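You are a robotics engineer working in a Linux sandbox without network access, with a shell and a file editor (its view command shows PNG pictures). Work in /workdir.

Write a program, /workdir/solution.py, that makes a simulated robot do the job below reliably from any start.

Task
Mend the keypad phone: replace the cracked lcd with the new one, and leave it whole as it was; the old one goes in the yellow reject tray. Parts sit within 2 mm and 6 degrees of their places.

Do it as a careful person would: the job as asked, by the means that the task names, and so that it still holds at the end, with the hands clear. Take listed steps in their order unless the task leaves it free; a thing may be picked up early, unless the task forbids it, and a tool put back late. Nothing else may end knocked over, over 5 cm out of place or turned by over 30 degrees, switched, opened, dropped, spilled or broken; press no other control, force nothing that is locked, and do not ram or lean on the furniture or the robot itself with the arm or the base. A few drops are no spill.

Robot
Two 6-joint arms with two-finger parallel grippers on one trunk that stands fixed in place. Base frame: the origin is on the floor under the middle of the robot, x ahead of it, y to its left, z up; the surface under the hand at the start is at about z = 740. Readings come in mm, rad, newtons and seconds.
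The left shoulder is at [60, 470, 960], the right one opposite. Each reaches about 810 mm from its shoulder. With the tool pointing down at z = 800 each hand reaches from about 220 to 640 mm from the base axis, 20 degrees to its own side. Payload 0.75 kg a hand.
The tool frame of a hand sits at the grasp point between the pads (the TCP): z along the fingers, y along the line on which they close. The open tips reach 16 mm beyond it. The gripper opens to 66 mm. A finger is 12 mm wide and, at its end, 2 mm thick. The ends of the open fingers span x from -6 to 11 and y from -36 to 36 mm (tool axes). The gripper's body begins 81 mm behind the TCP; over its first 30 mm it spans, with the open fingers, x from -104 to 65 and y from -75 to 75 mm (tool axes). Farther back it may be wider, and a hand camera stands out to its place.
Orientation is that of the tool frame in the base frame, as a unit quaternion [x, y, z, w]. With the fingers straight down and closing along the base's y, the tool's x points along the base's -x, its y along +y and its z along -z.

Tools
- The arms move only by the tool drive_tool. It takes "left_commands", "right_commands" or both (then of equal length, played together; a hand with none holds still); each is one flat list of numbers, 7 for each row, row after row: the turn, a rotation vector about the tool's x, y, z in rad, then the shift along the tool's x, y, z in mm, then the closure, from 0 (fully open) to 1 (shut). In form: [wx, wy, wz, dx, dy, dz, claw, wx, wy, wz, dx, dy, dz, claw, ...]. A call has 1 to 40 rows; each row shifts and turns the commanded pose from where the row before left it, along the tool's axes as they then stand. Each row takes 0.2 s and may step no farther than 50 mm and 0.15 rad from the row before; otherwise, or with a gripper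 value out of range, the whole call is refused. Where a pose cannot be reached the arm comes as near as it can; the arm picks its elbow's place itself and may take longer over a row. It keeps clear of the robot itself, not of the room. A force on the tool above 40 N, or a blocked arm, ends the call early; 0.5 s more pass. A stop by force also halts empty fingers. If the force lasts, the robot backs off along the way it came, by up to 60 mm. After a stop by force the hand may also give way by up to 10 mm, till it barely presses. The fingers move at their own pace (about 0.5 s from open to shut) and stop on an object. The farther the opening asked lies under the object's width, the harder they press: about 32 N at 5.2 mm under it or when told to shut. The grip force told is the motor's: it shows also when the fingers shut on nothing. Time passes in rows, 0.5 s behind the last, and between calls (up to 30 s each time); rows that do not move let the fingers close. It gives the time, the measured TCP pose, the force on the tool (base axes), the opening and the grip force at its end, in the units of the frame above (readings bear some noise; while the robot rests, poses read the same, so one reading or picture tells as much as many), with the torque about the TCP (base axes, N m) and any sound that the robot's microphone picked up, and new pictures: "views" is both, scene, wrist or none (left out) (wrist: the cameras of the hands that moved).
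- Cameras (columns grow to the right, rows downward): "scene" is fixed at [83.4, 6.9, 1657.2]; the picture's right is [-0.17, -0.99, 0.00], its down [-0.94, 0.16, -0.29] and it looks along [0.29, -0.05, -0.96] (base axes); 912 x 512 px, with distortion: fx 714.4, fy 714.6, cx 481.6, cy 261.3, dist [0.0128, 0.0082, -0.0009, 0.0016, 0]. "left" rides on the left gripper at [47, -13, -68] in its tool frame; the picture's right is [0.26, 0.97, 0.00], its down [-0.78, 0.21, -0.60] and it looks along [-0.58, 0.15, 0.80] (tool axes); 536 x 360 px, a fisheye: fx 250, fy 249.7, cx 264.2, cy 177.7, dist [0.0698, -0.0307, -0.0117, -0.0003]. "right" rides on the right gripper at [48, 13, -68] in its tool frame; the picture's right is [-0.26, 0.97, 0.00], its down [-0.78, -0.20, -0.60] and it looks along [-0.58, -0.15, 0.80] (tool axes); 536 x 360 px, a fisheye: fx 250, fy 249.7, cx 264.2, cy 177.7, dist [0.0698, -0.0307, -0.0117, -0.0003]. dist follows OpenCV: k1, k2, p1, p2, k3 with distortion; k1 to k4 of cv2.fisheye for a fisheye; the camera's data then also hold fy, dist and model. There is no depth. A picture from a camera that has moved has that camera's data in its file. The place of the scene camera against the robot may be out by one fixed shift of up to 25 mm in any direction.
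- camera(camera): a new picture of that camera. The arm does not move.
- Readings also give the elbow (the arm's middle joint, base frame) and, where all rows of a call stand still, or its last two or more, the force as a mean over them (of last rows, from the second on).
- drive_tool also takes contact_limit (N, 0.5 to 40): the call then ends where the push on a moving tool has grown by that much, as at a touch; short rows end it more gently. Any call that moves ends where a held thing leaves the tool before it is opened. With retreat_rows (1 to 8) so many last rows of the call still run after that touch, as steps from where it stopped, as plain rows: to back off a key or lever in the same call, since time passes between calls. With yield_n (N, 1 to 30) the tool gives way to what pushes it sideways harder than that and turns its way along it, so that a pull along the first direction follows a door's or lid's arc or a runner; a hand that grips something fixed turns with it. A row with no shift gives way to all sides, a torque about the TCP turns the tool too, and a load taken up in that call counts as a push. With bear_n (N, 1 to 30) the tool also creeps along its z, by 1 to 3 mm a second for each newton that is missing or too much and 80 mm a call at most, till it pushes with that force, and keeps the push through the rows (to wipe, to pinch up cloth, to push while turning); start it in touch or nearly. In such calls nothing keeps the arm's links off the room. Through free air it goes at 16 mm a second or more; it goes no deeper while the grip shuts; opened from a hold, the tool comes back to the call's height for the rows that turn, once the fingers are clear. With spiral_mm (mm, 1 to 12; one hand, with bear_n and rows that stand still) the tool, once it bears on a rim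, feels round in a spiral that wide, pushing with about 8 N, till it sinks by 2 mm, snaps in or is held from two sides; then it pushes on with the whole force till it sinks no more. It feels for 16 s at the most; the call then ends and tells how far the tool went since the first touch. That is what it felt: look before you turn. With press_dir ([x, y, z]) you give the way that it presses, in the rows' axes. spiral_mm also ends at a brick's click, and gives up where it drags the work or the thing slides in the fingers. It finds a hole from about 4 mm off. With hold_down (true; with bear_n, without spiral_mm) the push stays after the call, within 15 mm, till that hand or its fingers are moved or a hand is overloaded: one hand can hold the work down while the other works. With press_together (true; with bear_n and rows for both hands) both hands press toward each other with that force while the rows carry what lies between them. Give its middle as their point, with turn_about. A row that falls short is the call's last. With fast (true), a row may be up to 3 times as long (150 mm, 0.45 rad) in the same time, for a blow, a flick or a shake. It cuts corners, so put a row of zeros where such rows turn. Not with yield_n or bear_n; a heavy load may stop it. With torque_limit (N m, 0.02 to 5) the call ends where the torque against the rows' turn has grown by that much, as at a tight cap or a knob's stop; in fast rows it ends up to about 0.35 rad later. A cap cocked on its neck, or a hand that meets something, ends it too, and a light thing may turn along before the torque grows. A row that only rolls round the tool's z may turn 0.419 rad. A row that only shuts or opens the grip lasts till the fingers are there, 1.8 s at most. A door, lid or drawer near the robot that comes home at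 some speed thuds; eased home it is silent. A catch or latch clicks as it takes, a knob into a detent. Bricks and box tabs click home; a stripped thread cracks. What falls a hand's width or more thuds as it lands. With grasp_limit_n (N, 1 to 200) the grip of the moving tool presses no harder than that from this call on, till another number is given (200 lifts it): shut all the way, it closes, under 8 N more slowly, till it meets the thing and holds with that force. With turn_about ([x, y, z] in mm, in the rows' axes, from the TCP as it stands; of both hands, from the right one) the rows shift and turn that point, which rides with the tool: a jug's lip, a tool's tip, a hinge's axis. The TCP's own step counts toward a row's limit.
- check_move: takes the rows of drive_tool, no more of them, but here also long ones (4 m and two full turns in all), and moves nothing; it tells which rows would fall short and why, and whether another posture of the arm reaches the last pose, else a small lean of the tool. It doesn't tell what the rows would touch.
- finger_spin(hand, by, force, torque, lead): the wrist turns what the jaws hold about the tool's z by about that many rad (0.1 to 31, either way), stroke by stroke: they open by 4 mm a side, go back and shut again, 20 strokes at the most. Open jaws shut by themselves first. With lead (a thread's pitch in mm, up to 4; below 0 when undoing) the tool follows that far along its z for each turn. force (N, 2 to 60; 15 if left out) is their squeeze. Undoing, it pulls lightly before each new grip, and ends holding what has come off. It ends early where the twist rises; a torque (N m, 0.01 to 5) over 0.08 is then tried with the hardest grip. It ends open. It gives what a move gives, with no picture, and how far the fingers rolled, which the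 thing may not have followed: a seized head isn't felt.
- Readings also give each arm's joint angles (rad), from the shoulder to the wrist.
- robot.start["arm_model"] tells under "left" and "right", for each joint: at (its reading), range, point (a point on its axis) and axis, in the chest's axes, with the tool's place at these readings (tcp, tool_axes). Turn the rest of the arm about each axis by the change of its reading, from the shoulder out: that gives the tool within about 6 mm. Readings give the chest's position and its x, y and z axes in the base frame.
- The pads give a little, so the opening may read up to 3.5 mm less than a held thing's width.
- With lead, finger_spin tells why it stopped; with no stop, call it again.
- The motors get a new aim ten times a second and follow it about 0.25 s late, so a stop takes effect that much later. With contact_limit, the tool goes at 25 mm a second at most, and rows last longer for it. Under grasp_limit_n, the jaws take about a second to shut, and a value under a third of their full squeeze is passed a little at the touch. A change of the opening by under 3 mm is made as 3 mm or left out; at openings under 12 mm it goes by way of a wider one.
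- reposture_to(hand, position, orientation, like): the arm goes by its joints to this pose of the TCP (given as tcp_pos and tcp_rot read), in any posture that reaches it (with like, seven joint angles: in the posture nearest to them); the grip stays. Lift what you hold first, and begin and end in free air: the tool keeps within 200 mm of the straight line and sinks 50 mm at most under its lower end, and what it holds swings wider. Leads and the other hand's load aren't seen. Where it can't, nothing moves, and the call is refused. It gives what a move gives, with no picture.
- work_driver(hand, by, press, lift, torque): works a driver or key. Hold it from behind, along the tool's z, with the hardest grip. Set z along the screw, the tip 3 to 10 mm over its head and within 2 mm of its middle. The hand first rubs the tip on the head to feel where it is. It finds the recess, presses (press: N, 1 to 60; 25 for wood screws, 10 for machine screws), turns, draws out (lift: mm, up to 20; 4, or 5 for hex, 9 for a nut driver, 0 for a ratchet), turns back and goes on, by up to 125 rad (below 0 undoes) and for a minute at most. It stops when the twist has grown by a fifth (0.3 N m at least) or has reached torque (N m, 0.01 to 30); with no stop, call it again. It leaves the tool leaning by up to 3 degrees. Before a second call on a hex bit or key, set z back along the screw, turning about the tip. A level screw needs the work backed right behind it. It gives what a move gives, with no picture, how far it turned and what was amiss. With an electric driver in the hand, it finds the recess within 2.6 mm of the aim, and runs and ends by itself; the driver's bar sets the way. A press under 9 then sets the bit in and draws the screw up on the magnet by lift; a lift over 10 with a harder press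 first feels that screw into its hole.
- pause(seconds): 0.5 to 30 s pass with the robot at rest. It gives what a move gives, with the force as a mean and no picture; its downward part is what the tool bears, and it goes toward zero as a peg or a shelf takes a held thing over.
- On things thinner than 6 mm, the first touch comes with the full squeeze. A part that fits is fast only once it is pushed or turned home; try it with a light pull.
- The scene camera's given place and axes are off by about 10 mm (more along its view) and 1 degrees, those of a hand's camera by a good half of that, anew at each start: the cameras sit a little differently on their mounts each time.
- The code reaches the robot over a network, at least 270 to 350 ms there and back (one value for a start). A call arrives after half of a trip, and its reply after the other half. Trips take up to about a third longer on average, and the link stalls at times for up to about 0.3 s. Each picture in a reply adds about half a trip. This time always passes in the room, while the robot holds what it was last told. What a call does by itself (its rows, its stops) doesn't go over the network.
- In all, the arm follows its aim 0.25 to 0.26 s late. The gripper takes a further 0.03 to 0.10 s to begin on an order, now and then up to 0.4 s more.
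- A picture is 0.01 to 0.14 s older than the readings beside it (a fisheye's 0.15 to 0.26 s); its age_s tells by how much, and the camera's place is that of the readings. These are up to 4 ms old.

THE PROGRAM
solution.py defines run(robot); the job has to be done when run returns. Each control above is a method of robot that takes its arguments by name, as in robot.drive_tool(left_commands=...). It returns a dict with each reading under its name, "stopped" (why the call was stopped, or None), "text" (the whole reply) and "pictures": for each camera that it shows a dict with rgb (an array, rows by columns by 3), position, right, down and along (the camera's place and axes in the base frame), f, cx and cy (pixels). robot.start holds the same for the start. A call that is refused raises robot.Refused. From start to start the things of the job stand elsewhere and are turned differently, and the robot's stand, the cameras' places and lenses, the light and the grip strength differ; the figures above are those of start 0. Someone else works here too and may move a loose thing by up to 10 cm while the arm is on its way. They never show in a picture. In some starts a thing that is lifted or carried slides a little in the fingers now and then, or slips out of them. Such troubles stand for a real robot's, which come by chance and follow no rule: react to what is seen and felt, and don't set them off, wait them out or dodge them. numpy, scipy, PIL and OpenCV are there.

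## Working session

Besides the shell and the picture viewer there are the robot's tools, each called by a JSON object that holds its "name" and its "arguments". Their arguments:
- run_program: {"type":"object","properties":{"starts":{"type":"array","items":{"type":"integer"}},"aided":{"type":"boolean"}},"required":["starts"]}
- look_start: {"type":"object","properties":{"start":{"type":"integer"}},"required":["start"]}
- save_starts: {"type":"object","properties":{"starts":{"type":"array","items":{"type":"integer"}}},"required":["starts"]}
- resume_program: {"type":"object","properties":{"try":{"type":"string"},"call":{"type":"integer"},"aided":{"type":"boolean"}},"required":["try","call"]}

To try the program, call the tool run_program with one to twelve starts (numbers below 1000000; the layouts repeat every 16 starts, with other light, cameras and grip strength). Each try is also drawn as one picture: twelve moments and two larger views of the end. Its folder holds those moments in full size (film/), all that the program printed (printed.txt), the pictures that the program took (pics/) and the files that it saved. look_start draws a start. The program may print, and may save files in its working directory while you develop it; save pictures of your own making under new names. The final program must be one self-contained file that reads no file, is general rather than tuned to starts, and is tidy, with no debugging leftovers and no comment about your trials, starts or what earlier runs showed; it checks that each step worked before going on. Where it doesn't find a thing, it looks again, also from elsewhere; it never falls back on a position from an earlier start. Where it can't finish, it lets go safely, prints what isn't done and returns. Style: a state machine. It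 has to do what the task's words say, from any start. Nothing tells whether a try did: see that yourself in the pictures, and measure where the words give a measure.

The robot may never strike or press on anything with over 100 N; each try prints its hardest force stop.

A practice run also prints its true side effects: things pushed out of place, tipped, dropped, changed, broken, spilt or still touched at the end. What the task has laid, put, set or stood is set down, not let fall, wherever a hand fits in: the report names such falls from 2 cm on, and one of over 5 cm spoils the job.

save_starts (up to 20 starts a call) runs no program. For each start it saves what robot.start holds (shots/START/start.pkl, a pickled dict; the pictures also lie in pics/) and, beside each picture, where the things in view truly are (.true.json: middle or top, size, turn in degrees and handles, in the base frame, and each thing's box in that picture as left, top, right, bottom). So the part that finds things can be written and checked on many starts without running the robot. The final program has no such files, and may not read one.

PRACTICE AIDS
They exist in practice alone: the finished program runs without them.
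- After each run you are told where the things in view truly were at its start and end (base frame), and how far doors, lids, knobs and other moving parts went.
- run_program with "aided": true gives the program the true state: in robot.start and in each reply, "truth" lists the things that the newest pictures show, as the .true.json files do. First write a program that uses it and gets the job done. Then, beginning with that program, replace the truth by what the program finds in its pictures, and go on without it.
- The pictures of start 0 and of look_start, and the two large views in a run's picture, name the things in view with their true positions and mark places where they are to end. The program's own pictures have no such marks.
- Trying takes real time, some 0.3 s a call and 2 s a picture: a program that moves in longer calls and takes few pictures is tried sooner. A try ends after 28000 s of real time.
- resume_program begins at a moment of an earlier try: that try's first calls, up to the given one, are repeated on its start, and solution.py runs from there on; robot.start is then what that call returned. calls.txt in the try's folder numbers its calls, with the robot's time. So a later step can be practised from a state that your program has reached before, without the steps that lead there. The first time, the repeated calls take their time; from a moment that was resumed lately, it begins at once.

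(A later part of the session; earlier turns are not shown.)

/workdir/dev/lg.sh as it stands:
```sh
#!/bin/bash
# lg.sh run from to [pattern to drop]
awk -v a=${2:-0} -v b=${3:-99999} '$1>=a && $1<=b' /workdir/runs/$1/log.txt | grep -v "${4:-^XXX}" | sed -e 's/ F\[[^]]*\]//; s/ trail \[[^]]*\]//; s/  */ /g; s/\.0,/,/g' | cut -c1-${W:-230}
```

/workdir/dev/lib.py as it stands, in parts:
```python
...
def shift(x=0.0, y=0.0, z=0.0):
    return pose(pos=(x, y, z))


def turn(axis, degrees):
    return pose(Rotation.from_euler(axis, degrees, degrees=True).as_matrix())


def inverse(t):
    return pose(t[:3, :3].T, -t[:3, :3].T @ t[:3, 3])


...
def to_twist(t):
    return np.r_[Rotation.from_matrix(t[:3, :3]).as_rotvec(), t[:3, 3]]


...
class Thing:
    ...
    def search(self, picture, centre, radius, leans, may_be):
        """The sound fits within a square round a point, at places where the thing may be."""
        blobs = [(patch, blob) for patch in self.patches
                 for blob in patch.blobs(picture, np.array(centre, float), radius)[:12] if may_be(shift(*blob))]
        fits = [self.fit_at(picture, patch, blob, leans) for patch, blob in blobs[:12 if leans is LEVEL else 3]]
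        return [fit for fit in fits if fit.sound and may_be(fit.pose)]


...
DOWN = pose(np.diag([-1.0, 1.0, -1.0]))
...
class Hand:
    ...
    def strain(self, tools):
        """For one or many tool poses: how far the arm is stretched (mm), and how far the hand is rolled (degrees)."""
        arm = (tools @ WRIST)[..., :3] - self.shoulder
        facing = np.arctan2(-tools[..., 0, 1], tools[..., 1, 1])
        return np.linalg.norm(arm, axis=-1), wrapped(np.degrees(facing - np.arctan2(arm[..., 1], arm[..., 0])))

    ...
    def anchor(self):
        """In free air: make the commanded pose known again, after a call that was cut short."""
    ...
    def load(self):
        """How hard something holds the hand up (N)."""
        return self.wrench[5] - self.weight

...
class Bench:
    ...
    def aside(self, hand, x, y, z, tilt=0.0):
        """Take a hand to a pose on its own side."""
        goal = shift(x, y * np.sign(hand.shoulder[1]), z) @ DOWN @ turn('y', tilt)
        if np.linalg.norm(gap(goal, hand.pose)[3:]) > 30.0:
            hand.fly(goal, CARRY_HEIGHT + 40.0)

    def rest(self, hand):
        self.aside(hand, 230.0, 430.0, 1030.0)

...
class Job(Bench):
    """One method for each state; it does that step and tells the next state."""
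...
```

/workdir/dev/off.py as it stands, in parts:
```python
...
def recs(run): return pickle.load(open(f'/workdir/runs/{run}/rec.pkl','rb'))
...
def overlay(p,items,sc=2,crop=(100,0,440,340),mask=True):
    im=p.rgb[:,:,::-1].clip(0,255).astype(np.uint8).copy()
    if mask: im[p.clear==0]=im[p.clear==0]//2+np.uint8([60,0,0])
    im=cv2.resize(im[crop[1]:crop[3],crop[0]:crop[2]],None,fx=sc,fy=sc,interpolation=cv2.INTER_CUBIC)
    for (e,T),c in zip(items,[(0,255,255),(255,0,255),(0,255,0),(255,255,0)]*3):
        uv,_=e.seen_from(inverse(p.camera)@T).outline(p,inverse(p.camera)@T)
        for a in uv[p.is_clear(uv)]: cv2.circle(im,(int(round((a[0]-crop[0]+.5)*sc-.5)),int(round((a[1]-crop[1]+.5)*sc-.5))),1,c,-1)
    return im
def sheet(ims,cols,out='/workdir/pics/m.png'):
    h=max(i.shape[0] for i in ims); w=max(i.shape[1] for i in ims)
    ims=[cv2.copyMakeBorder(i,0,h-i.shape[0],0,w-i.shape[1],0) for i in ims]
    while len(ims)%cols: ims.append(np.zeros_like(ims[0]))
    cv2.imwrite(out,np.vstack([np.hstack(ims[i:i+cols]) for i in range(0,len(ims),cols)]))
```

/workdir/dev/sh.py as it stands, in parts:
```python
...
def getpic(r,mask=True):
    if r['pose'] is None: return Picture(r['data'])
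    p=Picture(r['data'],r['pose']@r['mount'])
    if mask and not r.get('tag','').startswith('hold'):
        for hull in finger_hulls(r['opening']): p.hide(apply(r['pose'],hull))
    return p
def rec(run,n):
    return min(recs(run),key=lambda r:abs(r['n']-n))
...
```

{"name": "run_program", "arguments": {"starts": [32,33,35,37,38,39,44,45], "aided": true}}

```text
start 32: the program ran to its end; ended at 630 s after 350 calls; force stops 0; side effects: none; picture: runs/037_start32/film.png
truly, at the start (base frame, mm): key mat middle [376.0, 3.0, 772.0], turned -90.0 degrees; keypad phone body middle [376.0, 30.0, 764.0], turned -90.0 degrees; new lcd middle [496.0, 260.0, 754.0], turned -78.0 degrees; fascia middle [376.0, 30.0, 770.0], turned -90.0 degrees; cracked lcd middle [376.0, 50.0, 770.0], turned -90.0 degrees; yellow reject tray top [366.0, -208.0, 744.0], turned -65.0 degrees; reject tray middle [366.0, -208.0, 751.0], turned -65.0 degrees; keypad leaflet middle [577.0, -61.0, 873.0], turned -94.0 degrees; spares board middle [494.0, 267.0, 746.0], turned -78.0 degrees
truly, at the end (base frame, mm): key mat middle [376.0, 3.0, 772.0], turned -90.0 degrees; keypad phone body middle [376.0, 30.0, 764.0], turned -90.0 degrees; new lcd middle [376.0, 50.0, 770.0], turned -90.0 degrees; fascia middle [376.0, 30.0, 770.0], turned -90.0 degrees; cracked lcd middle [373.0, -207.0, 746.0], turned -141.0 degrees; yellow reject tray top [367.0, -207.0, 744.0], turned -65.0 degrees; black test lead middle [268.0, -520.0, 742.0]; black test plug middle [395.0, -470.0, 745.0], turned -90.0 degrees; black test plug middle [395.0, -570.0, 745.0], turned -90.0 degrees; reject tray middle [367.0, -207.0, 751.0], turned -65.0 degrees; supply switch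 middle [536.0, -553.0, 817.0], slid to 0.0 (shut 0.0, open 14.0); spares board middle [494.0, 267.0, 746.0], turned -78.0 degrees
truly, parts that move: supply switch slides from 0 (shut) to 14 (open) mm: 0 at the start, 0 to 0 on the way, 0 at the end
While trying to take the fascia off: the fascia slipped out of the fingers.
The phone is mended.

start 33: the program ran to its end; ended at 517 s after 323 calls; force stops 0; side effects: none; picture: runs/037_start33/film.png
truly, at the start (base frame, mm): key mat middle [376.0, 54.0, 772.0], turned -90.0 degrees; keypad phone body middle [376.0, 80.0, 764.0], turned -90.0 degrees; new lcd middle [278.0, 168.0, 754.0], turned -66.0 degrees; fascia middle [376.0, 80.0, 770.0], turned -90.0 degrees; cracked lcd middle [376.0, 100.0, 770.0], turned -90.0 degrees; yellow reject tray top [351.0, -85.0, 744.0], turned -116.0 degrees; reject tray middle [351.0, -85.0, 751.0], turned -116.0 degrees; spares board middle [275.0, 174.0, 746.0], turned -66.0 degrees; keypad leaflet middle [614.0, 11.0, 873.0], turned -84.0 degrees
truly, at the end (base frame, mm): key mat middle [376.0, 54.0, 772.0], turned -90.0 degrees; keypad phone body middle [376.0, 80.0, 764.0], turned -90.0 degrees; new lcd middle [376.0, 100.0, 770.0], turned -90.0 degrees; fascia middle [376.0, 80.0, 770.0], turned -90.0 degrees; cracked lcd middle [355.0, -89.0, 746.0], turned -71.0 degrees; yellow reject tray top [352.0, -86.0, 744.0], turned -116.0 degrees; black test lead middle [268.0, -470.0, 742.0]; black test plug middle [395.0, -420.0, 745.0], turned -90.0 degrees; black test plug middle [395.0, -520.0, 745.0], turned -90.0 degrees; supply switch middle [536.0, -503.0, 817.0], slid to 0.0 (shut 0.0, open 14.0); spares board middle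 [275.0, 174.0, 746.0], turned -66.0 degrees
truly, parts that move: supply switch slides from 0 (shut) to 14 (open) mm: 0 at the start, 0 to 0 on the way, 0 at the end
While trying to fit the fascia: the fascia slipped out of the fingers.
The phone is mended.

start 35: the program ran to its end; ended at 439 s after 266 calls; force stops 0; side effects: none; picture: runs/037_start35/film.png
truly, at the start (base frame, mm): key mat middle [376.0, 103.0, 772.0], turned -90.0 degrees; keypad phone body middle [376.0, 130.0, 764.0], turned -90.0 degrees; new lcd middle [333.0, 344.0, 754.0], turned -120.0 degrees; fascia middle [376.0, 130.0, 770.0], turned -90.0 degrees; cracked lcd middle [376.0, 150.0, 770.0], turned -90.0 degrees; yellow reject tray top [373.0, -145.0, 744.0], turned -121.0 degrees; spares board middle [337.0, 350.0, 746.0], turned -120.0 degrees; reject tray middle [373.0, -145.0, 751.0], turned -121.0 degrees; keypad leaflet middle [638.0, 37.0, 873.0], turned -106.0 degrees
truly, at the end (base frame, mm): key mat middle [376.0, 103.0, 772.0], turned -90.0 degrees; keypad phone body middle [376.0, 130.0, 764.0], turned -90.0 degrees; new lcd middle [376.0, 150.0, 770.0], turned -90.0 degrees; fascia middle [376.0, 130.0, 770.0], turned -90.0 degrees; cracked lcd middle [379.0, -150.0, 746.0], turned -61.0 degrees; yellow reject tray top [374.0, -148.0, 744.0], turned -121.0 degrees; black test lead middle [268.0, -420.0, 742.0]; spares board middle [337.0, 350.0, 746.0], turned -120.0 degrees; black test plug middle [395.0, -470.0, 745.0], turned -90.0 degrees; black test plug middle [395.0, -370.0, 745.0], turned -90.0 degrees; supply switch middle [536.0, -453.0, 817.0], slid to 0.0 (shut 0.0, open 14.0); reject tray middle [374.0, -148.0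, 751.0], turned -121.0 degrees
truly, parts that move: supply switch slides from 0 (shut) to 14 (open) mm: 0 at the start, 0 to 0 on the way, 0 at the end
The phone is mended.

start 37: the program ran to its end; ended at 647 s after 369 calls; force stops 0; side effects: none; picture: runs/037_start37/film.png
truly, at the start (base frame, mm): key mat middle [426.0, 53.0, 772.0], turned -90.0 degrees; keypad phone body middle [426.0, 80.0, 764.0], turned -90.0 degrees; new lcd middle [359.0, 332.0, 754.0], turned -56.0 degrees; fascia middle [426.0, 80.0, 770.0], turned -90.0 degrees; cracked lcd middle [426.0, 100.0, 770.0], turned -90.0 degrees; yellow reject tray top [543.0, -161.0, 744.0], turned -100.0 degrees; spares board middle [356.0, 338.0, 746.0], turned -56.0 degrees; reject tray middle [543.0, -161.0, 751.0], turned -100.0 degrees; keypad leaflet middle [746.0, 24.0, 873.0], turned -96.0 degrees
truly, at the end (base frame, mm): key mat middle [426.0, 53.0, 772.0], turned -90.0 degrees; keypad phone body middle [426.0, 80.0, 764.0], turned -90.0 degrees; new lcd middle [426.0, 100.0, 770.0], turned -90.0 degrees; fascia middle [426.0, 80.0, 770.0], turned -90.0 degrees; cracked lcd middle [547.0, -159.0, 746.0], turned -145.0 degrees; yellow reject tray top [545.0, -160.0, 744.0], turned -100.0 degrees; black test lead middle [318.0, -470.0, 742.0]; spares board middle [356.0, 338.0, 746.0], turned -56.0 degrees; black test plug middle [445.0, -420.0, 745.0], turned -90.0 degrees; black test plug middle [445.0, -520.0, 745.0], turned -90.0 degrees; supply switch middle [586.0, -503.0, 817.0], slid to 0.0 (shut 0.0, open 14.0)
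truly, parts that move: supply switch slides from 0 (shut) to 14 (open) mm: 0 at the start, 0 to 0 on the way, 0 at the end
While trying to take the key mat off: the key mat slipped out of the fingers.
The phone is mended.

start 38: the program ran to its end; ended at 598 s after 337 calls; force stops 0; side effects: none; picture: runs/037_start38/film.png
truly, at the start (base frame, mm): key mat middle [376.0, 3.0, 772.0], turned -90.0 degrees; keypad phone body middle [376.0, 30.0, 764.0], turned -90.0 degrees; new lcd middle [333.0, 262.0, 754.0], turned -126.0 degrees; fascia middle [376.0, 30.0, 770.0], turned -90.0 degrees; cracked lcd middle [376.0, 50.0, 770.0], turned -90.0 degrees; yellow reject tray top [346.0, -138.0, 744.0], turned -99.0 degrees; spares board middle [337.0, 267.0, 746.0], turned -126.0 degrees; reject tray middle [346.0, -138.0, 751.0], turned -99.0 degrees; keypad leaflet middle [593.0, 45.0, 873.0], turned -97.0 degrees
truly, at the end (base frame, mm): key mat middle [376.0, 3.0, 772.0], turned -90.0 degrees; keypad phone body middle [376.0, 30.0, 764.0], turned -90.0 degrees; new lcd middle [376.0, 50.0, 770.0], turned -90.0 degrees; fascia middle [376.0, 30.0, 770.0], turned -90.0 degrees; cracked lcd middle [350.0, -147.0, 746.0], turned -145.0 degrees; yellow reject tray top [346.0, -137.0, 744.0], turned -99.0 degrees; black test lead middle [268.0, -520.0, 742.0]; black test plug middle [395.0, -470.0, 745.0], turned -90.0 degrees; spares board middle [337.0, 267.0, 746.0], turned -126.0 degrees; black test plug middle [395.0, -570.0, 745.0], turned -90.0 degrees; supply switch middle [536.0, -553.0, 817.0], slid to 0.0 (shut 0.0, open 14.0); reject tray middle [346.0, -137.0, 751.0], turned -99.0 degrees
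truly, parts that move: supply switch slides from 0 (shut) to 14 (open) mm: 0 at the start, 0 to 0 on the way, 0 at the end
While trying to take the key mat off: the fingers did not get round the key mat.
The phone is mended.

start 39: the program ran to its end; ended at 557 s after 308 calls; force stops 0; side effects: none; picture: runs/037_start39/film.png
truly, at the start (base frame, mm): key mat middle [426.0, 3.0, 772.0], turned -90.0 degrees; keypad phone body middle [426.0, 30.0, 764.0], turned -90.0 degrees; new lcd middle [345.0, 238.0, 754.0], turned -110.0 degrees; fascia middle [426.0, 30.0, 770.0], turned -90.0 degrees; cracked lcd middle [426.0, 50.0, 770.0], turned -90.0 degrees; yellow reject tray top [383.0, -204.0, 744.0], turned -94.0 degrees; reject tray middle [383.0, -204.0, 751.0], turned -94.0 degrees; spares board middle [347.0, 245.0, 746.0], turned -110.0 degrees; keypad leaflet middle [657.0, 33.0, 873.0], turned -78.0 degrees
truly, at the end (base frame, mm): key mat middle [426.0, 3.0, 772.0], turned -90.0 degrees; keypad phone body middle [426.0, 30.0, 764.0], turned -90.0 degrees; new lcd middle [426.0, 50.0, 770.0], turned -90.0 degrees; fascia middle [426.0, 30.0, 770.0], turned -90.0 degrees; cracked lcd middle [371.0, -226.0, 746.0], turned -125.0 degrees; yellow reject tray top [383.0, -204.0, 744.0], turned -94.0 degrees; black test lead middle [318.0, -520.0, 742.0]; black test plug middle [445.0, -470.0, 745.0], turned -90.0 degrees; spares board middle [347.0, 245.0, 746.0], turned -110.0 degrees; black test plug middle [445.0, -570.0, 745.0], turned -90.0 degrees; reject tray middle [383.0, -204.0, 751.0], turned -94.0 degrees; supply switch middle [586.0, -553.0, 817.0], slid to 0.0 (shut 0.0, open 14.0)
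truly, parts that move: supply switch slides from 0 (shut) to 14 (open) mm: 0 at the start, 0 to 0 on the way, 0 at the end
While trying to put the cracked LCD in the tray: the cracked LCD slipped out of the fingers.
The phone is mended.

start 44: the program ran to its end; ended at 595 s after 341 calls; force stops 0; side effects: none; picture: runs/037_start44/film.png
truly, at the start (base frame, mm): key mat middle [426.0, -97.0, 772.0], turned -90.0 degrees; keypad phone body middle [426.0, -70.0, 764.0], turned -90.0 degrees; new lcd middle [500.0, 164.0, 754.0], turned -95.0 degrees; fascia middle [426.0, -70.0, 770.0], turned -90.0 degrees; cracked lcd middle [426.0, -50.0, 770.0], turned -90.0 degrees; yellow reject tray top [521.0, 7.0, 744.0], turned 101.0 degrees; spares board middle [501.0, 171.0, 746.0], turned -95.0 degrees; reject tray middle [521.0, 7.0, 751.0], turned 101.0 degrees; black test plug middle [445.0, -570.0, 745.0], turned -90.0 degrees; keypad leaflet middle [729.0, -13.0, 873.0], turned -96.0 degrees
truly, at the end (base frame, mm): key mat middle [426.0, -97.0, 772.0], turned -90.0 degrees; keypad phone body middle [426.0, -70.0, 764.0], turned -90.0 degrees; new lcd middle [426.0, -50.0, 770.0], turned -90.0 degrees; fascia middle [426.0, -70.0, 770.0], turned -90.0 degrees; cracked lcd middle [526.0, 6.0, 746.0], turned -49.0 degrees; yellow reject tray top [522.0, 7.0, 744.0], turned 101.0 degrees; black test lead middle [318.0, -620.0, 742.0]; black test plug middle [445.0, -570.0, 745.0], turned -90.0 degrees; black test plug middle [445.0, -670.0, 745.0], turned -90.0 degrees
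The phone is mended.

start 45: the program ran to its end; ended at 508 s after 278 calls; force stops 0; side effects: none; picture: runs/037_start45/film.png
truly, at the start (base frame, mm): key mat middle [376.0, -97.0, 772.0], turned -90.0 degrees; keypad phone body middle [376.0, -70.0, 764.0], turned -90.0 degrees; new lcd middle [398.0, 161.0, 754.0], turned -92.0 degrees; fascia middle [376.0, -70.0, 770.0], turned -90.0 degrees; cracked lcd middle [376.0, -50.0, 770.0], turned -90.0 degrees; yellow reject tray top [327.0, -244.0, 744.0], turned -83.0 degrees; reject tray middle [327.0, -244.0, 751.0], turned -83.0 degrees; spares board middle [399.0, 168.0, 746.0], turned -92.0 degrees; keypad leaflet middle [669.0, -82.0, 873.0], turned -105.0 degrees; black test plug middle [395.0, -570.0, 745.0], turned -90.0 degrees
truly, at the end (base frame, mm): key mat middle [376.0, -96.0, 772.0], turned -90.0 degrees; keypad phone body middle [376.0, -70.0, 764.0], turned -90.0 degrees; new lcd middle [376.0, -50.0, 770.0], turned -90.0 degrees; fascia middle [376.0, -70.0, 770.0], turned -90.0 degrees; cracked lcd middle [327.0, -245.0, 746.0], turned -143.0 degrees; yellow reject tray top [328.0, -244.0, 744.0], turned -83.0 degrees; black test lead middle [268.0, -620.0, 742.0]; reject tray middle [328.0, -244.0, 751.0], turned -83.0 degrees; black test plug middle [395.0, -570.0, 745.0], turned -90.0 degrees; black test plug middle [395.0, -670.0, 745.0], turned -90.0 degrees; spares board middle [399.0, 168.0, 746.0], turned -92.0 degrees; supply switch middle [536.0, -653.0, 817.0], slid to 0.0 (shut 0.0, open 14.0)
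truly, parts that move: supply switch slides from 0 (shut) to 14 (open) mm: 0 at the start, 0 to 0 on the way, 0 at the end
The phone is mended.
```

```bash
cd /workdir; dev/sum.sh 037 | cut -c1-400 | grep -v '^ *$'
```

```text
== 037_start32  350 end wall 392
   36:fas.l0 
   MISHAP@51 the fascia slipped out of the fingers
   56:fas.l0 87:key.l0 152:cra.r-16 208:new.l0 <8+6 11.6N snap [0.2 0.3 -0.4]> 255:key.l0 <7+7 8.0N [0.1 -0.1 -0.3]> 308:fas.l0 <7+9 19.8N snap [0.2 0.1 -0.3]>
== 037_start33  323 end wall 318
   32:fas.l0 72:key.l0 120:cra.l-12 160:new.l0 <9+4 10.4N snap [0.4 -0.1 -0.6]> 203:key.l0 <12+5 7.7N [0.5 -0.1 -0.1]> 248:fas.l0 
   MISHAP@261 the fascia slipped out of the fingers
   269:fas.l0 <10+9 20.9N snap [0.4 0.1 -0.2]>
== 037_start35  266 end wall 248
   26:fas.l0 58:key.l0 104:cra.l-24 142:new.l0 <12+3 12.7N snap [0.5 -0.0 -0.1]> 188:key.l0 <6+2 8.3N [0.2 0.4 -0.1]> 228:fas.l0 <5+5 18.9N snap [0.1 0.3 -0.4]>
== 037_start37  369 end wall 389
   29:fas.l0 60:key.l0 
   MISHAP@74 the key mat slipped out of the fingers
   82:key.l0 139:cra.l0 201:cra.r-4 241:new.l0 <12+4 14.3N snap [-0.3 0.7 -1.0]> 292:key.l0 <2+4 8.2N [0.7 0.4 -0.1]> 327:fas.l0 <4+8 22.0N snap [-0.1 0.5 -0.3]>
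== 037_start38  337 end wall 350
   43:fas.l0 75:key.l0 
   MISHAP@105 the fingers did not get round the key mat
   110:key.l0 166:cra.r-16 202:new.l0 <4+5 17.1N snap [0.1 0.4 -0.4]> 244:key.l0 <12+3 8.3N [0.4 0.5 -0.4]> 296:fas.l0 <3+8 16.0N snap [0.1 0.7 0.0]>
== 037_start39  308 end wall 317
   29:fas.l0 62:key.r-8 122:cra.r-24 
   MISHAP@151 the cracked LCD slipped out of the fingers
   170:new.l0 <5+2 7.3N snap [0.4 0.2 -0.3]> 209:key.r-8 <12+6 7.6N [-0.0 0.4 -0.4]> 258:fas.l0 <8+12 21.3N snap [0.0 0.3 -0.1]>
== 037_start44  341 end wall 372
   35:fas.r0 75:key.r0 137:cra.l-20 179:new.l-20 <9+7 13.5N snap [0.4 0.4 -0.2]> 225:key.r0 <9+9 7.3N [-0.1 0.4 -0.5]> 291:fas.r0 <0+9 21.3N snap [0.3 0.3 -0.1]>
== 037_start45  278 end wall 270
   27:fas.r0 62:key.r0 111:cra.r0 145:new.l-12 <1+9 16.6N snap [0.1 0.4 -0.2]> 199:key.r0 <5+2 7.3N [-0.6 0.5 0.2]> 236:fas.r0 <4+8 23.5N snap [0.3 0.4 -0.6]>
```

```bash
cd /workdir; W=170 dev/lg.sh 037_start38 74 118 ' fly ' | sed 's/TRUE.*//'; grep -h "ease" runs/037*/log.txt | awk '{print $NF, $5}' | sed 's/\].*//' | sort -n | awk '{a[NR]=$0} END{print a[1],"|",a[int(NR*.1)],"|",a[int(NR*.5)],"|",a[int(NR*.9)],"|",a[NR]}'; cat dev/sh.py dev/z1.py dev/off.py
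```

```text
 74 land l [379.6 1.8 854.4] op 65.7 miss [1.7 -3.7 4.8][-0.3 -0.3 -0.6]
 75 SIGHT key mat 0.72/142 S 0.30/41x S 0.28/31x S 0.21/30x off 8.2 [377.8 4.4 769.4] yaw -94.3 rp [1.7 -0.6] tips [-0.5 3.1 68.6] 
 75 PICK key mat left tilt 0 strain [561.3 -38.0]
 77 land l [376.7 0.0 799.7] op 47.9 miss [0.3 1.0 -1.3][0.1 0.1 0.1]
 78 SIGHT key mat 0.93/183 off 3.0 [377.6 4.5 771.8] yaw -94.5 rp [0.3 -0.1] tips [1.1 -0.1 11.6] 
 79 land l [374.6 2.6 791.1] op 47.9 miss [2.7 -1.7 2.9][-0.6 -0.1 -0.0]
 80 land l [381.3 0.0 796.7] op 47.9 miss [-4.0 0.9 -2.7][0.7 -0.0 -0.0]
 81 land l [376.5 -0.1 794.6] op 47.9 miss [0.8 1.0 -0.6][-0.2 -0.1 -0.0]
 85 sink True l [376.0 1.2 783.1] op 47.9 miss [1.3 -0.3 1.9][-0.4 -0.2 -0.0] load -1.1
 86 SIGHT key mat 0.94/184 off 0.2 [377.5 4.3 771.8] yaw -94.4 rp [0.3 0.0] tips [-0.5 -1.1 -4.9] 
 87 lift l [375.3 2.4 790.1] op 47.9 by [-0.8 1.1 7.2][0.4 -0.1 -0.2]
 88 land l [376.5 0.7 790.5] op 47.9 miss [0.6 0.0 3.4][0.0 0.2 0.1]
 94 sink True l [376.9 1.8 783.9] op 47.9 miss [0.2 -1.1 1.0][0.0 0.2 0.2] load -0.8
 95 SIGHT key mat 0.94/184 off 0.3 [377.2 4.3 771.8] yaw -94.5 rp [0.4 0.1] tips [-1.2 -0.2 -4.2] 
 96 lift l [375.0 4.1 793.8] op 47.9 by [-1.8 2.1 10.2][0.6 0.4 0.0]
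 97 land l [375.8 2.6 793.7] op 47.9 miss [1.1 -1.9 0.3][-0.3 -0.4 0.1]
 103 sink True l [377.1 0.5 783.1] op 47.9 miss [-0.2 0.2 1.9][-0.0 -0.1 0.2] load -0.2
 104 SIGHT key mat 0.94/184 off 0.3 [377.5 4.3 771.7] yaw -94.4 rp [0.4 0.1] tips [0.1 -0.1 -4.8] 
 105 lift l [376.1 1.0 793.5] op 47.9 by [-0.9 0.4 10.6][0.0 0.0 0.0]
 105 MISHAP the fingers did not get round the key mat 
 105 ===== recover t 212.8 wall 129 cpu 17
 106 lift l [376.1 0.6 814.1] op 47.9 by [0.0 -0.4 20.6][0.0 0.0 0.0]
 106 ===== mat_off t 214.8 wall 129 cpu 17
 109 land l [378.3 -1.9 857.5] op 65.7 miss [-1.1 2.6 0.2][0.1 0.4 0.2]
 110 SIGHT key mat 0.86/168 S 0.86/169 S 0.30/34x S 0.32/44x S 0.86/169 off 1.1 [377.9 4.3 770.8] yaw -94.4 rp [0.3 -0.1] tips [2.6 1.3 70.5] 
 110 PICK key mat left tilt 0 strain [566.4 -38.5]
 112 land l [377.1 1.5 802.3] op 47.9 miss [0.5 -0.7 -2.5][0.2 0.0 -0.2]
 113 SIGHT key mat 0.94/185 off 0.8 [377.4 4.4 771.5] yaw -94.5 rp [0.5 -0.2] tips [-0.7 0.0 14.5] 
 114 land l [377.1 1.3 794.8] op 47.9 miss [-0.1 -0.5 -1.2][0.2 -0.1 -0.3]
 116 sink True l [375.8 3.3 784.8] op 47.9 miss [1.2 -2.5 -0.2][-0.5 -0.5 -0.0] load -1.3
 117 SIGHT key mat 0.94/184 off 0.7 [377.1 4.1 772.0] yaw -94.5 rp [0.4 0.1] tips [-2.6 -1.1 -3.2] 
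 118 open 0.0 l [377.0 2.8 784.6] op 33.8 33.0
-6.7 0.3 | -0.7 0.2 | 2.8 0.0 | 6.0 0.1 | 7.7 0.2
# sh.py run:n,n,... run:n ... [-z]   show recorded pictures with their fits
from off import *
import sys
TH={t.name:t for t in new_things()}
def getpic(r,mask=True):
    if r['pose'] is None: return Picture(r['data'])
    p=Picture(r['data'],r['pose']@r['mount'])
    if mask and not r.get('tag','').startswith('hold'):
        for hull in finger_hulls(r['opening']): p.hide(apply(r['pose'],hull))
    return p
def rec(run,n):
    return min(recs(run),key=lambda r:abs(r['n']-n))
if __name__=='__main__':
    z='-z' in sys.argv; ims=[]
    for a in sys.argv[1:]:
        if ':' not in a: continue
        run,ns=a.split(':')
        for n in ns.split(','):
            r=rec(run,int(n)); p=getpic(r); fs=sorted(r['fits'],key=lambda f:-f[3])[:1]
            h,w=p.rgb.shape[:2]
            im=overlay(p,[(TH[f[0]].model.edges,f[1]) for f in fs],2 if z else 1,(150,10,400,290) if z else (0,0,w,h),mask=not z)
            cv2.putText(im,f"{run} {r['n']} "+' '.join('%.2f'%f[2] for f in fs),(4,14),0,0.5,(255,255,0)); ims.append(im)
    sheet(ims,4 if z else 3)
from sh import *
def zoom(r,name,T,size=42,px=400,dots=True):
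    p=getpic(r); c=p.project(T[:3,3]); d=np.linalg.norm(T[:3,3]-p.camera[:3,3]); h=max(12,int(p.focal[0]*size/d)); H,W=p.rgb.shape[:2]
    x0,y0=int(np.clip(c[0]-h,0,max(0,W-2*h))),int(np.clip(c[1]-h,0,max(0,H-2*h)))
    return overlay(p,[(TH[name].model.edges,T)] if dots else [],px/(2*h),(x0,y0,x0+2*h,y0+2*h),mask=False)
if __name__=='__main__':
  ims=[]
  for run in ('032_start8','032_start1','032_start2','032_start4','032_start5','032_start6','032_start7','032_start9'):
    R=[r for r in recs(run) if r['tag']=='key mat' and r['fits']]
    r=R[0]; f=max(r['fits'],key=lambda f:f[3]); im=zoom(r,f[0],f[1],36,400,False); cv2.putText(im,f"{run} {r['n']} {f[2]:.2f}",(4,14),0,0.5,(255,255,0)); ims.append(im)
  sheet(ims,4)
from lib import *
import pickle
np.set_printoptions(precision=2, suppress=True, linewidth=200)
def f1(v): return '['+' '.join(f'{a:.1f}' for a in v)+']'
def pp(t): return f1(t[:3,3])+f' yaw {yaw_of(t):.1f} rp '+f1(np.degrees([np.arcsin(t[2,1]),-np.arcsin(t[2,0])]))
def recs(run): return pickle.load(open(f'/workdir/runs/{run}/rec.pkl','rb'))
def pic(r):
    p=Picture(r['data'],r['pose']@r['mount'])
    for hull in finger_hulls(r['opening']): p.hide(apply(r['pose'],hull))
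    return p
def rect(r,T,xr,yr,z=0,s=8,gamma=0.7):
    X,Y=np.meshgrid(np.arange(xr[0],xr[1],1/s),np.arange(yr[1],yr[0],-1/s))
    uv=pic(r).project(apply(T,np.stack([X,Y,X*0+z],-1))).astype(np.float32)
    im=cv2.remap(r['data']['rgb'],uv[...,0],uv[...,1],cv2.INTER_CUBIC)[:,:,::-1]
    im=np.ascontiguousarray((255*(im/255.)**gamma).astype(np.uint8))
    for x in range(int(np.ceil(xr[0]/5))*5,int(xr[1]),5):
        u=int(round((x-xr[0])*s))
        if x%10==0: cv2.putText(im,str(x),(u-8,12),0,0.4,(0,255,255))
        for y in range(int(np.ceil(yr[0]/5))*5,int(yr[1]),5):
            v=int(round((yr[1]-y)*s)); cv2.circle(im,(u,v),1,(255,0,255),-1)
            if y%10==0: cv2.putText(im,str(y),(2,v+4),0,0.4,(0,255,255))
    return im
def overlay(p,items,sc=2,crop=(100,0,440,340),mask=True):
    im=p.rgb[:,:,::-1].clip(0,255).astype(np.uint8).copy()
    if mask: im[p.clear==0]=im[p.clear==0]//2+np.uint8([60,0,0])
    im=cv2.resize(im[crop[1]:crop[3],crop[0]:crop[2]],None,fx=sc,fy=sc,interpolation=cv2.INTER_CUBIC)
    for (e,T),c in zip(items,[(0,255,255),(255,0,255),(0,255,0),(255,255,0)]*3):
        uv,_=e.seen_from(inverse(p.camera)@T).outline(p,inverse(p.camera)@T)
        for a in uv[p.is_clear(uv)]: cv2.circle(im,(int(round((a[0]-crop[0]+.5)*sc-.5)),int(round((a[1]-crop[1]+.5)*sc-.5))),1,c,-1)
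    return im
def sheet(ims,cols,out='/workdir/pics/m.png'):
    h=max(i.shape[0] for i in ims); w=max(i.shape[1] for i in ims)
    ims=[cv2.copyMakeBorder(i,0,h-i.shape[0],0,w-i.shape[1],0) for i in ims]
    while len(ims)%cols: ims.append(np.zeros_like(ims[0]))
    cv2.imwrite(out,np.vstack([np.hstack(ims[i:i+cols]) for i in range(0,len(ims),cols)]))
```

```bash
cd /workdir/dev; python3 - <<'E'
from sh import *
ims=[]
for run,n in (('033_start16',246),('033_start21',167),('033_start26',149),('033_start28',58),('036_start8',367),('036_start8',371),('036_start16',144),('036_start21',178),('036_start2',59)):
    r=rec(run,n); p=getpic(r,False); im=overlay(p,[],1,(0,0,536,360),mask=False); cv2.putText(im,f"{run} {r['n']}",(4,14),0,0.5,(255,255,0)); ims.append(im)
sheet(ims,3)
E
```

```text
(no output)
```

View /workdir/pics/m.png

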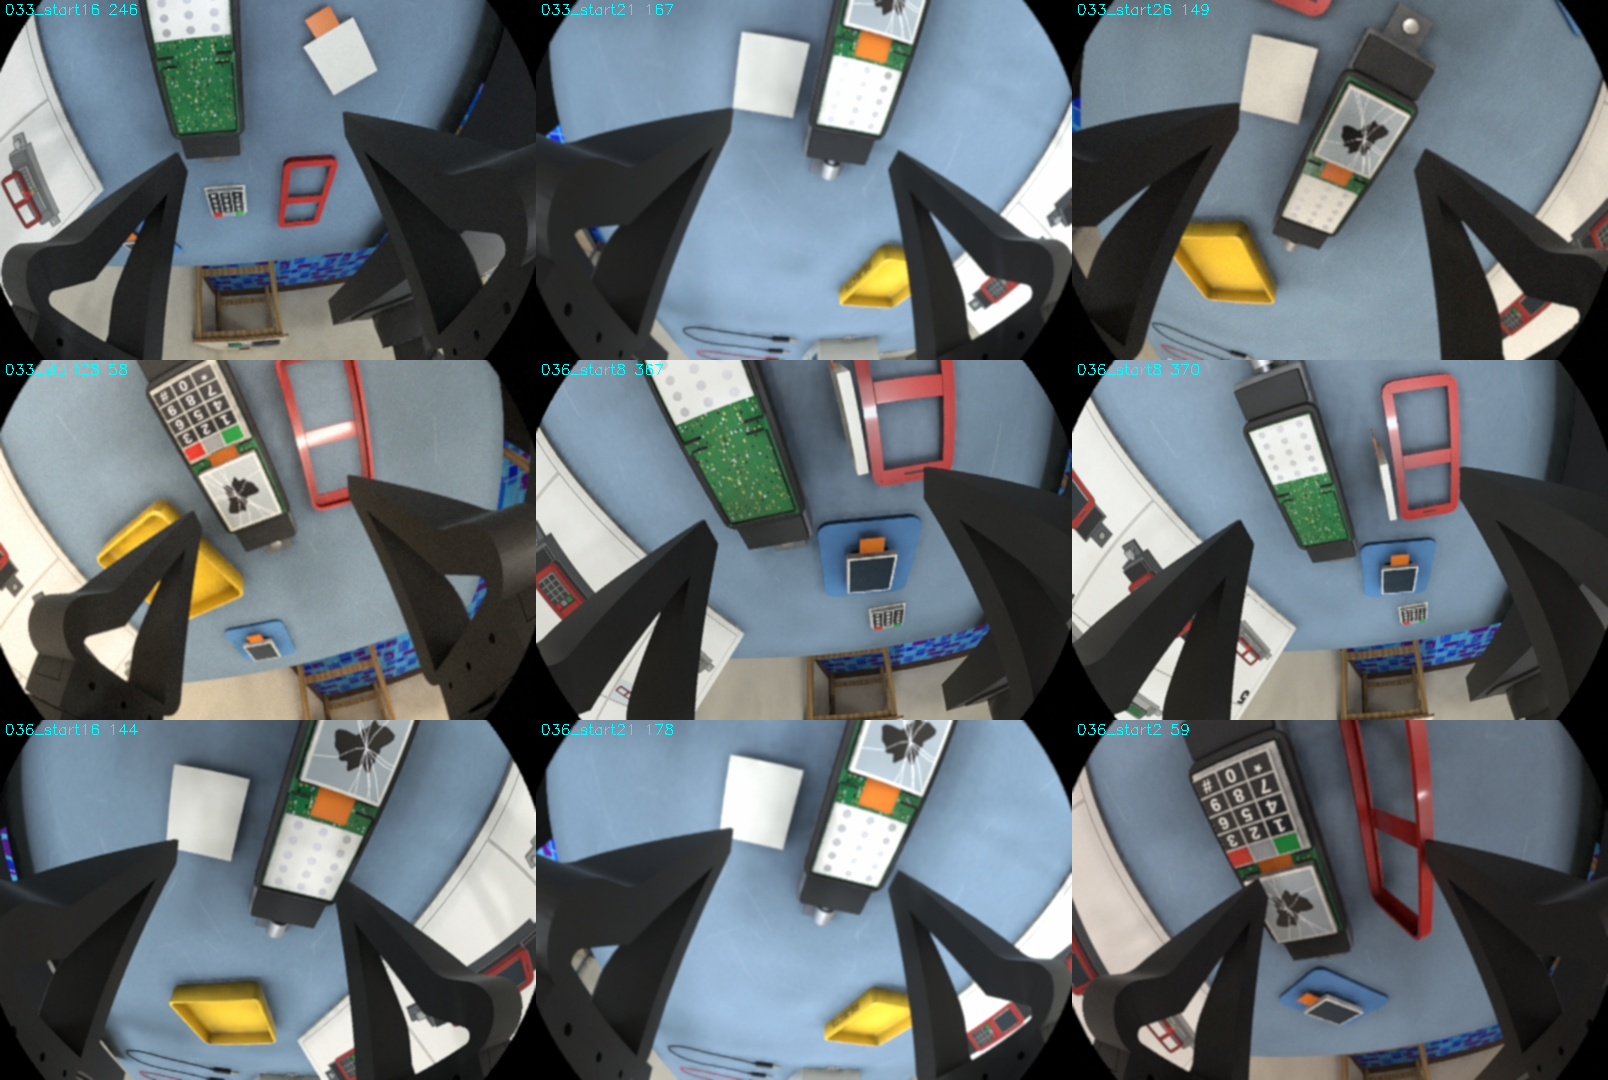

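```bash
cd /workdir; cat dev/lib.py > solution.py; cat >> solution.py <<'E'

def run(robot):
    job=Job(robot); h=job.hands[0]
    print(np.round(np.degrees(np.array(h.model['range'],float))).tolist())
    for k in job.hands: k.anchor(); job.rest(k)
    job.aside(h,330,200,880)
    seen=set(); out=open('cm.txt','w')
    for head in (-110,-90,-70,-50,-30,0):
        line=[]
        for x in (270,310,350,400):
            s=''
            for y in (-200,-100,0,100,200,300):
                rows=[]; at=h.command
                for z,tilt in ((850,0),(840,-40),(797,-75)):
                    g=shift(x,y,z)@turn('z',head)@DOWN@turn('y',tilt)
                    rows+=list(to_twist(inverse(at)@g))+[0.0]; at=g
                t=robot.check_move(left_commands=[float(v) for v in rows])['text']
                print(head,x,y,np.round(h.strain(g)),t.replace('\n',' | '),file=out)
E
```

```text
(no output)
```

{"name": "run_program", "arguments": {"starts": [0], "aided": true}}

```text
start 0: the program ran to its end; ended at 65 s after 149 calls; force stops 0; side effects: none; picture: runs/038_start0/film.png
truly, at the start (base frame, mm): key mat middle [376.0, 4.0, 772.0], turned -90.0 degrees; keypad phone body middle [376.0, 30.0, 764.0], turned -90.0 degrees; new lcd middle [496.0, 260.0, 754.0], turned -78.0 degrees; fascia middle [376.0, 30.0, 770.0], turned -90.0 degrees; cracked lcd middle [376.0, 50.0, 770.0], turned -90.0 degrees; yellow reject tray top [366.0, -208.0, 744.0], turned -65.0 degrees; reject tray middle [366.0, -208.0, 751.0], turned -65.0 degrees; keypad leaflet middle [577.0, -61.0, 873.0], turned -94.0 degrees; spares board middle [494.0, 267.0, 746.0], turned -78.0 degrees
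truly, at the end (base frame, mm): key mat middle [376.0, 4.0, 772.0], turned -90.0 degrees; keypad phone body middle [376.0, 30.0, 764.0], turned -90.0 degrees; new lcd middle [496.0, 260.0, 754.0], turned -78.0 degrees; fascia middle [376.0, 30.0, 770.0], turned -90.0 degrees; cracked lcd middle [376.0, 50.0, 770.0], turned -90.0 degrees; yellow reject tray top [366.0, -208.0, 744.0], turned -65.0 degrees; spares board middle [494.0, 267.0, 746.0], turned -78.0 degrees; black test lead middle [268.0, -520.0, 742.0]; black test plug middle [395.0, -470.0, 745.0], turned -90.0 degrees; black test plug middle [395.0, -570.0, 745.0], turned -90.0 degrees; keypad leaflet middle [577.0, -61.0, 873.0], turned -94.0 degrees; reject tray middle [366.0, -208.0, 751.0], turned -65.0 degrees; supply switch middle [536.0, -553.0, 817.0], slid to 0.0 (shut 0.0, open 14.0)
truly, parts that move: supply switch slides from 0 (shut) to 14 (open) mm: 0 at the start, 0 to 0 on the way, 0 at the end
[[-175.0, 175.0], [-104.0, 70.0], [0.0, 0.0], [2.0, 178.0], [-175.0, 175.0], [-105.0, 126.0], [-175.0, 175.0]]
```

```bash
cd /workdir; d=$(ls -d runs/038*); cut -d']' -f2- $d/cm.txt | sed 's/[0-9.-]\+/N/g' | sort | uniq -c | sort -rn | cut -c1-420 | head -12
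```

```text
     43  every row is in reach
     15  left hand would fall short: row N (row N: joint N at its end (N is at the shoulder); short by N mm and N rad; another posture of the arm reaches the last pose)
     14  left hand would fall short: row N, N (row N: joint N at its end (N is at the shoulder); short by N mm and N rad; another posture of the arm reaches the last pose)
     11  left hand would fall short: row N (row N: the arm would meet the robot's body; short by N mm and N rad; no clear posture reaches the last pose from here; it does with the tool turned by [N, N, N] rad about the base axes)
      8  left hand would fall short: row N (row N: joint N at its end (N is at the shoulder); short by N mm and N rad; no clear posture reaches the last pose from here; it does with the tool turned by [N, N, N] rad about the base axes)
      7  left hand would fall short: row N, N, N (row N: joint N at its end (N is at the shoulder); short by N mm and N rad; no clear posture reaches the last pose from here; it does with the tool turned by [N, N, N] rad about the base axes)
      7  left hand would fall short: row N, N, N (row N: joint N at its end (N is at the shoulder); short by N mm and N rad; no clear posture reaches the last pose from here)
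      7  left hand would fall short: row N (row N: the arm would meet the robot's body; short by N mm and N rad; no clear posture reaches the last pose from here)
      6  left hand would fall short: row N, N (row N: the arm can't take that pose from this posture; short by N mm and N rad; no clear posture reaches the last pose from here; it does with the tool turned by [N, N, N] rad about the base axes)
      6  left hand would fall short: row N, N (row N: joint N at its end (N is at the shoulder); short by N mm and N rad; no clear posture reaches the last pose from here; it does with the tool turned by [N, N, N] rad about the base axes)
      5  left hand would fall short: row N (row N: the arm can't take that pose from this posture; short by N mm and N rad; another posture of the arm reaches the last pose)
      3  left hand would fall short: row N, N, N (row N: the arm is stretched; short by N mm and N rad; no clear posture reaches the last pose from here; it does with the tool turned by [N, N, N] rad about the base axes)
```

```bash
cd /workdir; python3 - <<'E'
import re
R={}
for l in open('runs/038_start0/cm.txt'):
    h,x,y=map(int,l.split()[:3]); st=re.search(r'\[\s*(\d+)',l).group(1)
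    c='ok' if 'every row' in l else ('J'+re.search(r'joint (\d)',l).group(1) if 'joint' in l.split(';')[0] else 'B' if 'body' in l.split(';')[0] else 'S' if 'stretched' in l else 'P')
    if c!='ok': c+='r'+re.search(r'row (\d)',l).group(1)
    R[h,x,y]=f'{c}:{st}'
for h in (-110,-90,-70,-50,-30,0):
    print('heading',h)
    for x in (270,310,350,400): print(' ',x,*['%10s'%R[h,x,y] for y in (-200,-100,0,100,200,300)])
E
grep -m2 "joint 2 at" runs/038_start0/cm.txt | cut -c1-250; python3 - <<'E'
import pickle,numpy as np
s=pickle.load(open('/workdir/shots/0/start.pkl','rb')); m=s['arm_model']['left']
for k,v in m.items(): print(k,np.round(np.array(v,float),2).tolist())
E
```

```text
heading -110
  270   J2r1:572   J2r1:489     ok:414     ok:352     ok:311     ok:298
  310   J2r1:592   J2r1:513     ok:442     ok:384     ok:347     ok:335
  350    Sr1:615   J2r1:539     ok:472     ok:418     ok:383     ok:373
  400   J2r1:645   J2r1:573     ok:510     ok:461     ok:430     ok:421
heading -90
  270   J2r1:533   J2r1:445     ok:365     ok:296   J6r3:250   J6r3:239
  310   J2r1:550   J2r1:466     ok:389     ok:326     ok:284   J6r3:275
  350   J2r1:569   J2r1:488     ok:416     ok:357     ok:320     ok:312
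  400    Sr1:596   J2r1:520     ok:452     ok:399     ok:366     ok:359
heading -70
  270    Sr1:521   J2r1:429    Pr3:341    Pr2:262   J6r3:202   J6r3:182
  310   J2r1:534   J2r1:444    Pr3:360   J6r3:286   J6r3:232   J6r3:215
  350   J2r1:549   J2r1:462     ok:382     ok:313   J6r3:265   J6r3:250
  400   J2r1:571   J2r1:488     ok:413     ok:351     ok:309     ok:296
heading -50
  270    Sr1:541   J2r1:445    Br3:351    Br3:263    Pr2:186    Pr2:142
  310   J2r1:548   J2r1:454    Br3:363    Pr2:278    Pr2:208   J6r3:169
  350   J2r1:559   J2r1:467    Pr3:379    Pr3:299    Pr2:234   J6r3:201
  400   J2r1:576   J2r1:487    Pr3:403    Pr3:329   J6r3:272   J6r3:244
heading -30
  270    Sr1:586   J2r1:488    Br3:392    Br3:298    Br3:210    Pr2:140
  310   J2r1:590   J2r1:493    Br3:398    Br3:306   J6r3:222    Pr2:157
  350   J2r1:597   J2r1:501     ok:408     ok:320   J6r3:240     ok:181
  400   J2r1:609   J2r1:516     ok:426     ok:342    Pr2:269    Pr2:218
heading 0
  270    Sr1:679   J2r1:581    Br3:483    Br3:387    Br3:292    Br3:204
  310   J2r1:681   J2r1:583    Br3:486    Br3:390    Br3:297   J6r3:211
  350   J2r1:686   J2r1:589    Br3:493    Br3:398    Br3:308   J6r3:225
  400   J2r1:695   J2r1:599     ok:505     ok:413     ok:327   J6r3:251
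-110 270 -200 [572. -49.] left hand would fall short: row 1, 2 (row 1: joint 2 at its end (1 is at the shoulder); short by 117.0 mm and 0.541 rad; no clear posture reaches the last pose from here; it does with the tool turned by [0.157, -0.105, 0.175
-110 270 -100 [489. -55.] left hand would fall short: row 1 (row 1: joint 2 at its end (1 is at the shoulder); short by 8.0 mm and 0.035 rad; another posture of the arm reaches the last pose)
at [0.88, 0.17, 0.0, 1.38, 0.0, 1.61, 0.88]
range [[-3.05, 3.05], [-1.82, 1.22], [0.0, 0.0], [0.03, 3.11], [-3.05, 3.05], [-1.83, 2.2], [-3.05, 3.05]]
point [[60.0, 470.0, -48.0], [60.0, 470.0, 0.0], [60.0, 470.0, 0.0], [128.8, 386.0, 285.9], [255.6, 231.4, 290.5], [319.0, 154.1, 292.8], [317.7, 155.2, 188.1]]
axis [[0.0, 0.0, -1.0], [0.77, 0.63, 0.0], [0.0, 0.0, 0.0], [0.77, 0.63, 0.0], [-0.63, 0.77, -0.02], [0.77, 0.63, -0.0], [0.01, -0.01, 1.0]]
slides [0.0, 0.0, 0.0, 0.0, 0.0, 0.0, 0.0]
tcp [316.5, 156.2, 93.1]
tool_axes [[-1.0, 0.0, 0.01], [0.0, 1.0, 0.01], [-0.01, 0.01, -1.0]]
```

```bash
cd /workdir/dev; python3 - <<'E'
from sh import *
ims=[]
for run,n,c in (('033_start16',246,(275,0,405,130)),('033_start21',167,(170,10,300,140)),('033_start26',149,(140,10,270,140)),('036_start16',144,(145,25,275,155)),('033_start28',58,(240,0,400,160)),('036_start2',59,(220,30,400,230))):
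    r=rec(run,n); p=getpic(r,False); im=overlay(p,[],500/(c[3]-c[1]),c,mask=False); cv2.putText(im,f"{run} {r['n']}",(4,14),0,0.5,(255,255,0)); ims.append(im)
    print(run,p.rgb[(c[1]+c[3])//2,(c[0]+c[2])//2],p.rgb[c[3]+5,c[0]+60], [ (k,v.get('centre'),v.get('tilt')) for k,v in r['truth'].items() if v.get('tilt',0)>60])
sheet(ims,3)
E
for r in 033_start16 033_start21 033_start26 033_start28; do python3 -c "
from off import *
print('$r',[(r['n'],r['tag'][:7]) for r in recs('$r')][-22:])"; done
```

```text
033_start16 [217.21 222.18 216.95] [108.65 134.29 155.93] [('cracked lcd', [291.0, 36.0, 742.0], 180)]
033_start21 [224.59 229.89 225.28] [123.3  147.73 171.21] [('key mat', [376.0, 46.0, 744.0], 180), ('black test plug', [445.0, -520.0, 745.0], 90)]
033_start26 [224.51 216.51 200.  ] [108.51 121.9  132.27] [('key mat', [420.0, 109.0, 744.0], 180), ('black test plug', [495.0, -520.0, 745.0], 90)]
036_start16 [208.03 209.12 201.31] [102.76 122.47 139.56] [('key mat', [318.0, 1.0, 744.0], 180), ('black test plug', [395.0, -570.0, 745.0], 90)]
033_start28 [254.17 220.83 207.97] [119.22 133.37 140.15] [('fascia', [358.0, -51.0, 743.0], 180)]
036_start2 [63.3  67.94 76.88] [ 93.36 105.41 117.86] [('fascia', [320.0, -23.0, 764.0], 115)]
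033_start16 [(661, ''), (664, ''), (669, 'cracked'), (672, 'cracked'), (675, 'cracked'), (678, 'cracked'), (681, 'cracked'), (683, 'scene'), (687, ''), (690, ''), (693, ''), (696, ''), (699, ''), (702, ''), (705, ''), (708, ''), (711, ''), (716, 'cracked'), (719, 'cracked'), (722, 'cracked'), (725, 'cracked'), (728, 'cracked')]
033_start21 [(445, 'scene'), (449, ''), (452, ''), (455, ''), (458, ''), (461, ''), (464, ''), (467, ''), (470, ''), (473, ''), (476, ''), (478, 'scene'), (482, ''), (485, ''), (488, ''), (491, ''), (494, ''), (497, ''), (500, ''), (503, ''), (506, ''), (509, '')]
033_start26 [(431, 'scene'), (435, ''), (438, ''), (441, ''), (444, ''), (447, ''), (450, ''), (453, ''), (456, ''), (459, ''), (462, ''), (464, 'scene'), (468, ''), (471, ''), (474, ''), (477, ''), (480, ''), (483, ''), (486, ''), (489, ''), (492, ''), (495, '')]
033_start28 [(165, 'fascia'), (168, 'fascia'), (171, 'fascia'), (174, 'fascia'), (177, 'fascia'), (180, 'fascia'), (183, 'fascia'), (188, 'fascia'), (191, 'fascia'), (196, 'fascia'), (199, 'fascia'), (204, 'fascia'), (207, 'fascia'), (212, 'fascia'), (215, 'fascia'), (221, 'fascia'), (226, 'fascia'), (229, 'fascia'), (232, 'fascia'), (235, 'fascia'), (240, 'fascia'), (243, 'fascia')]
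```

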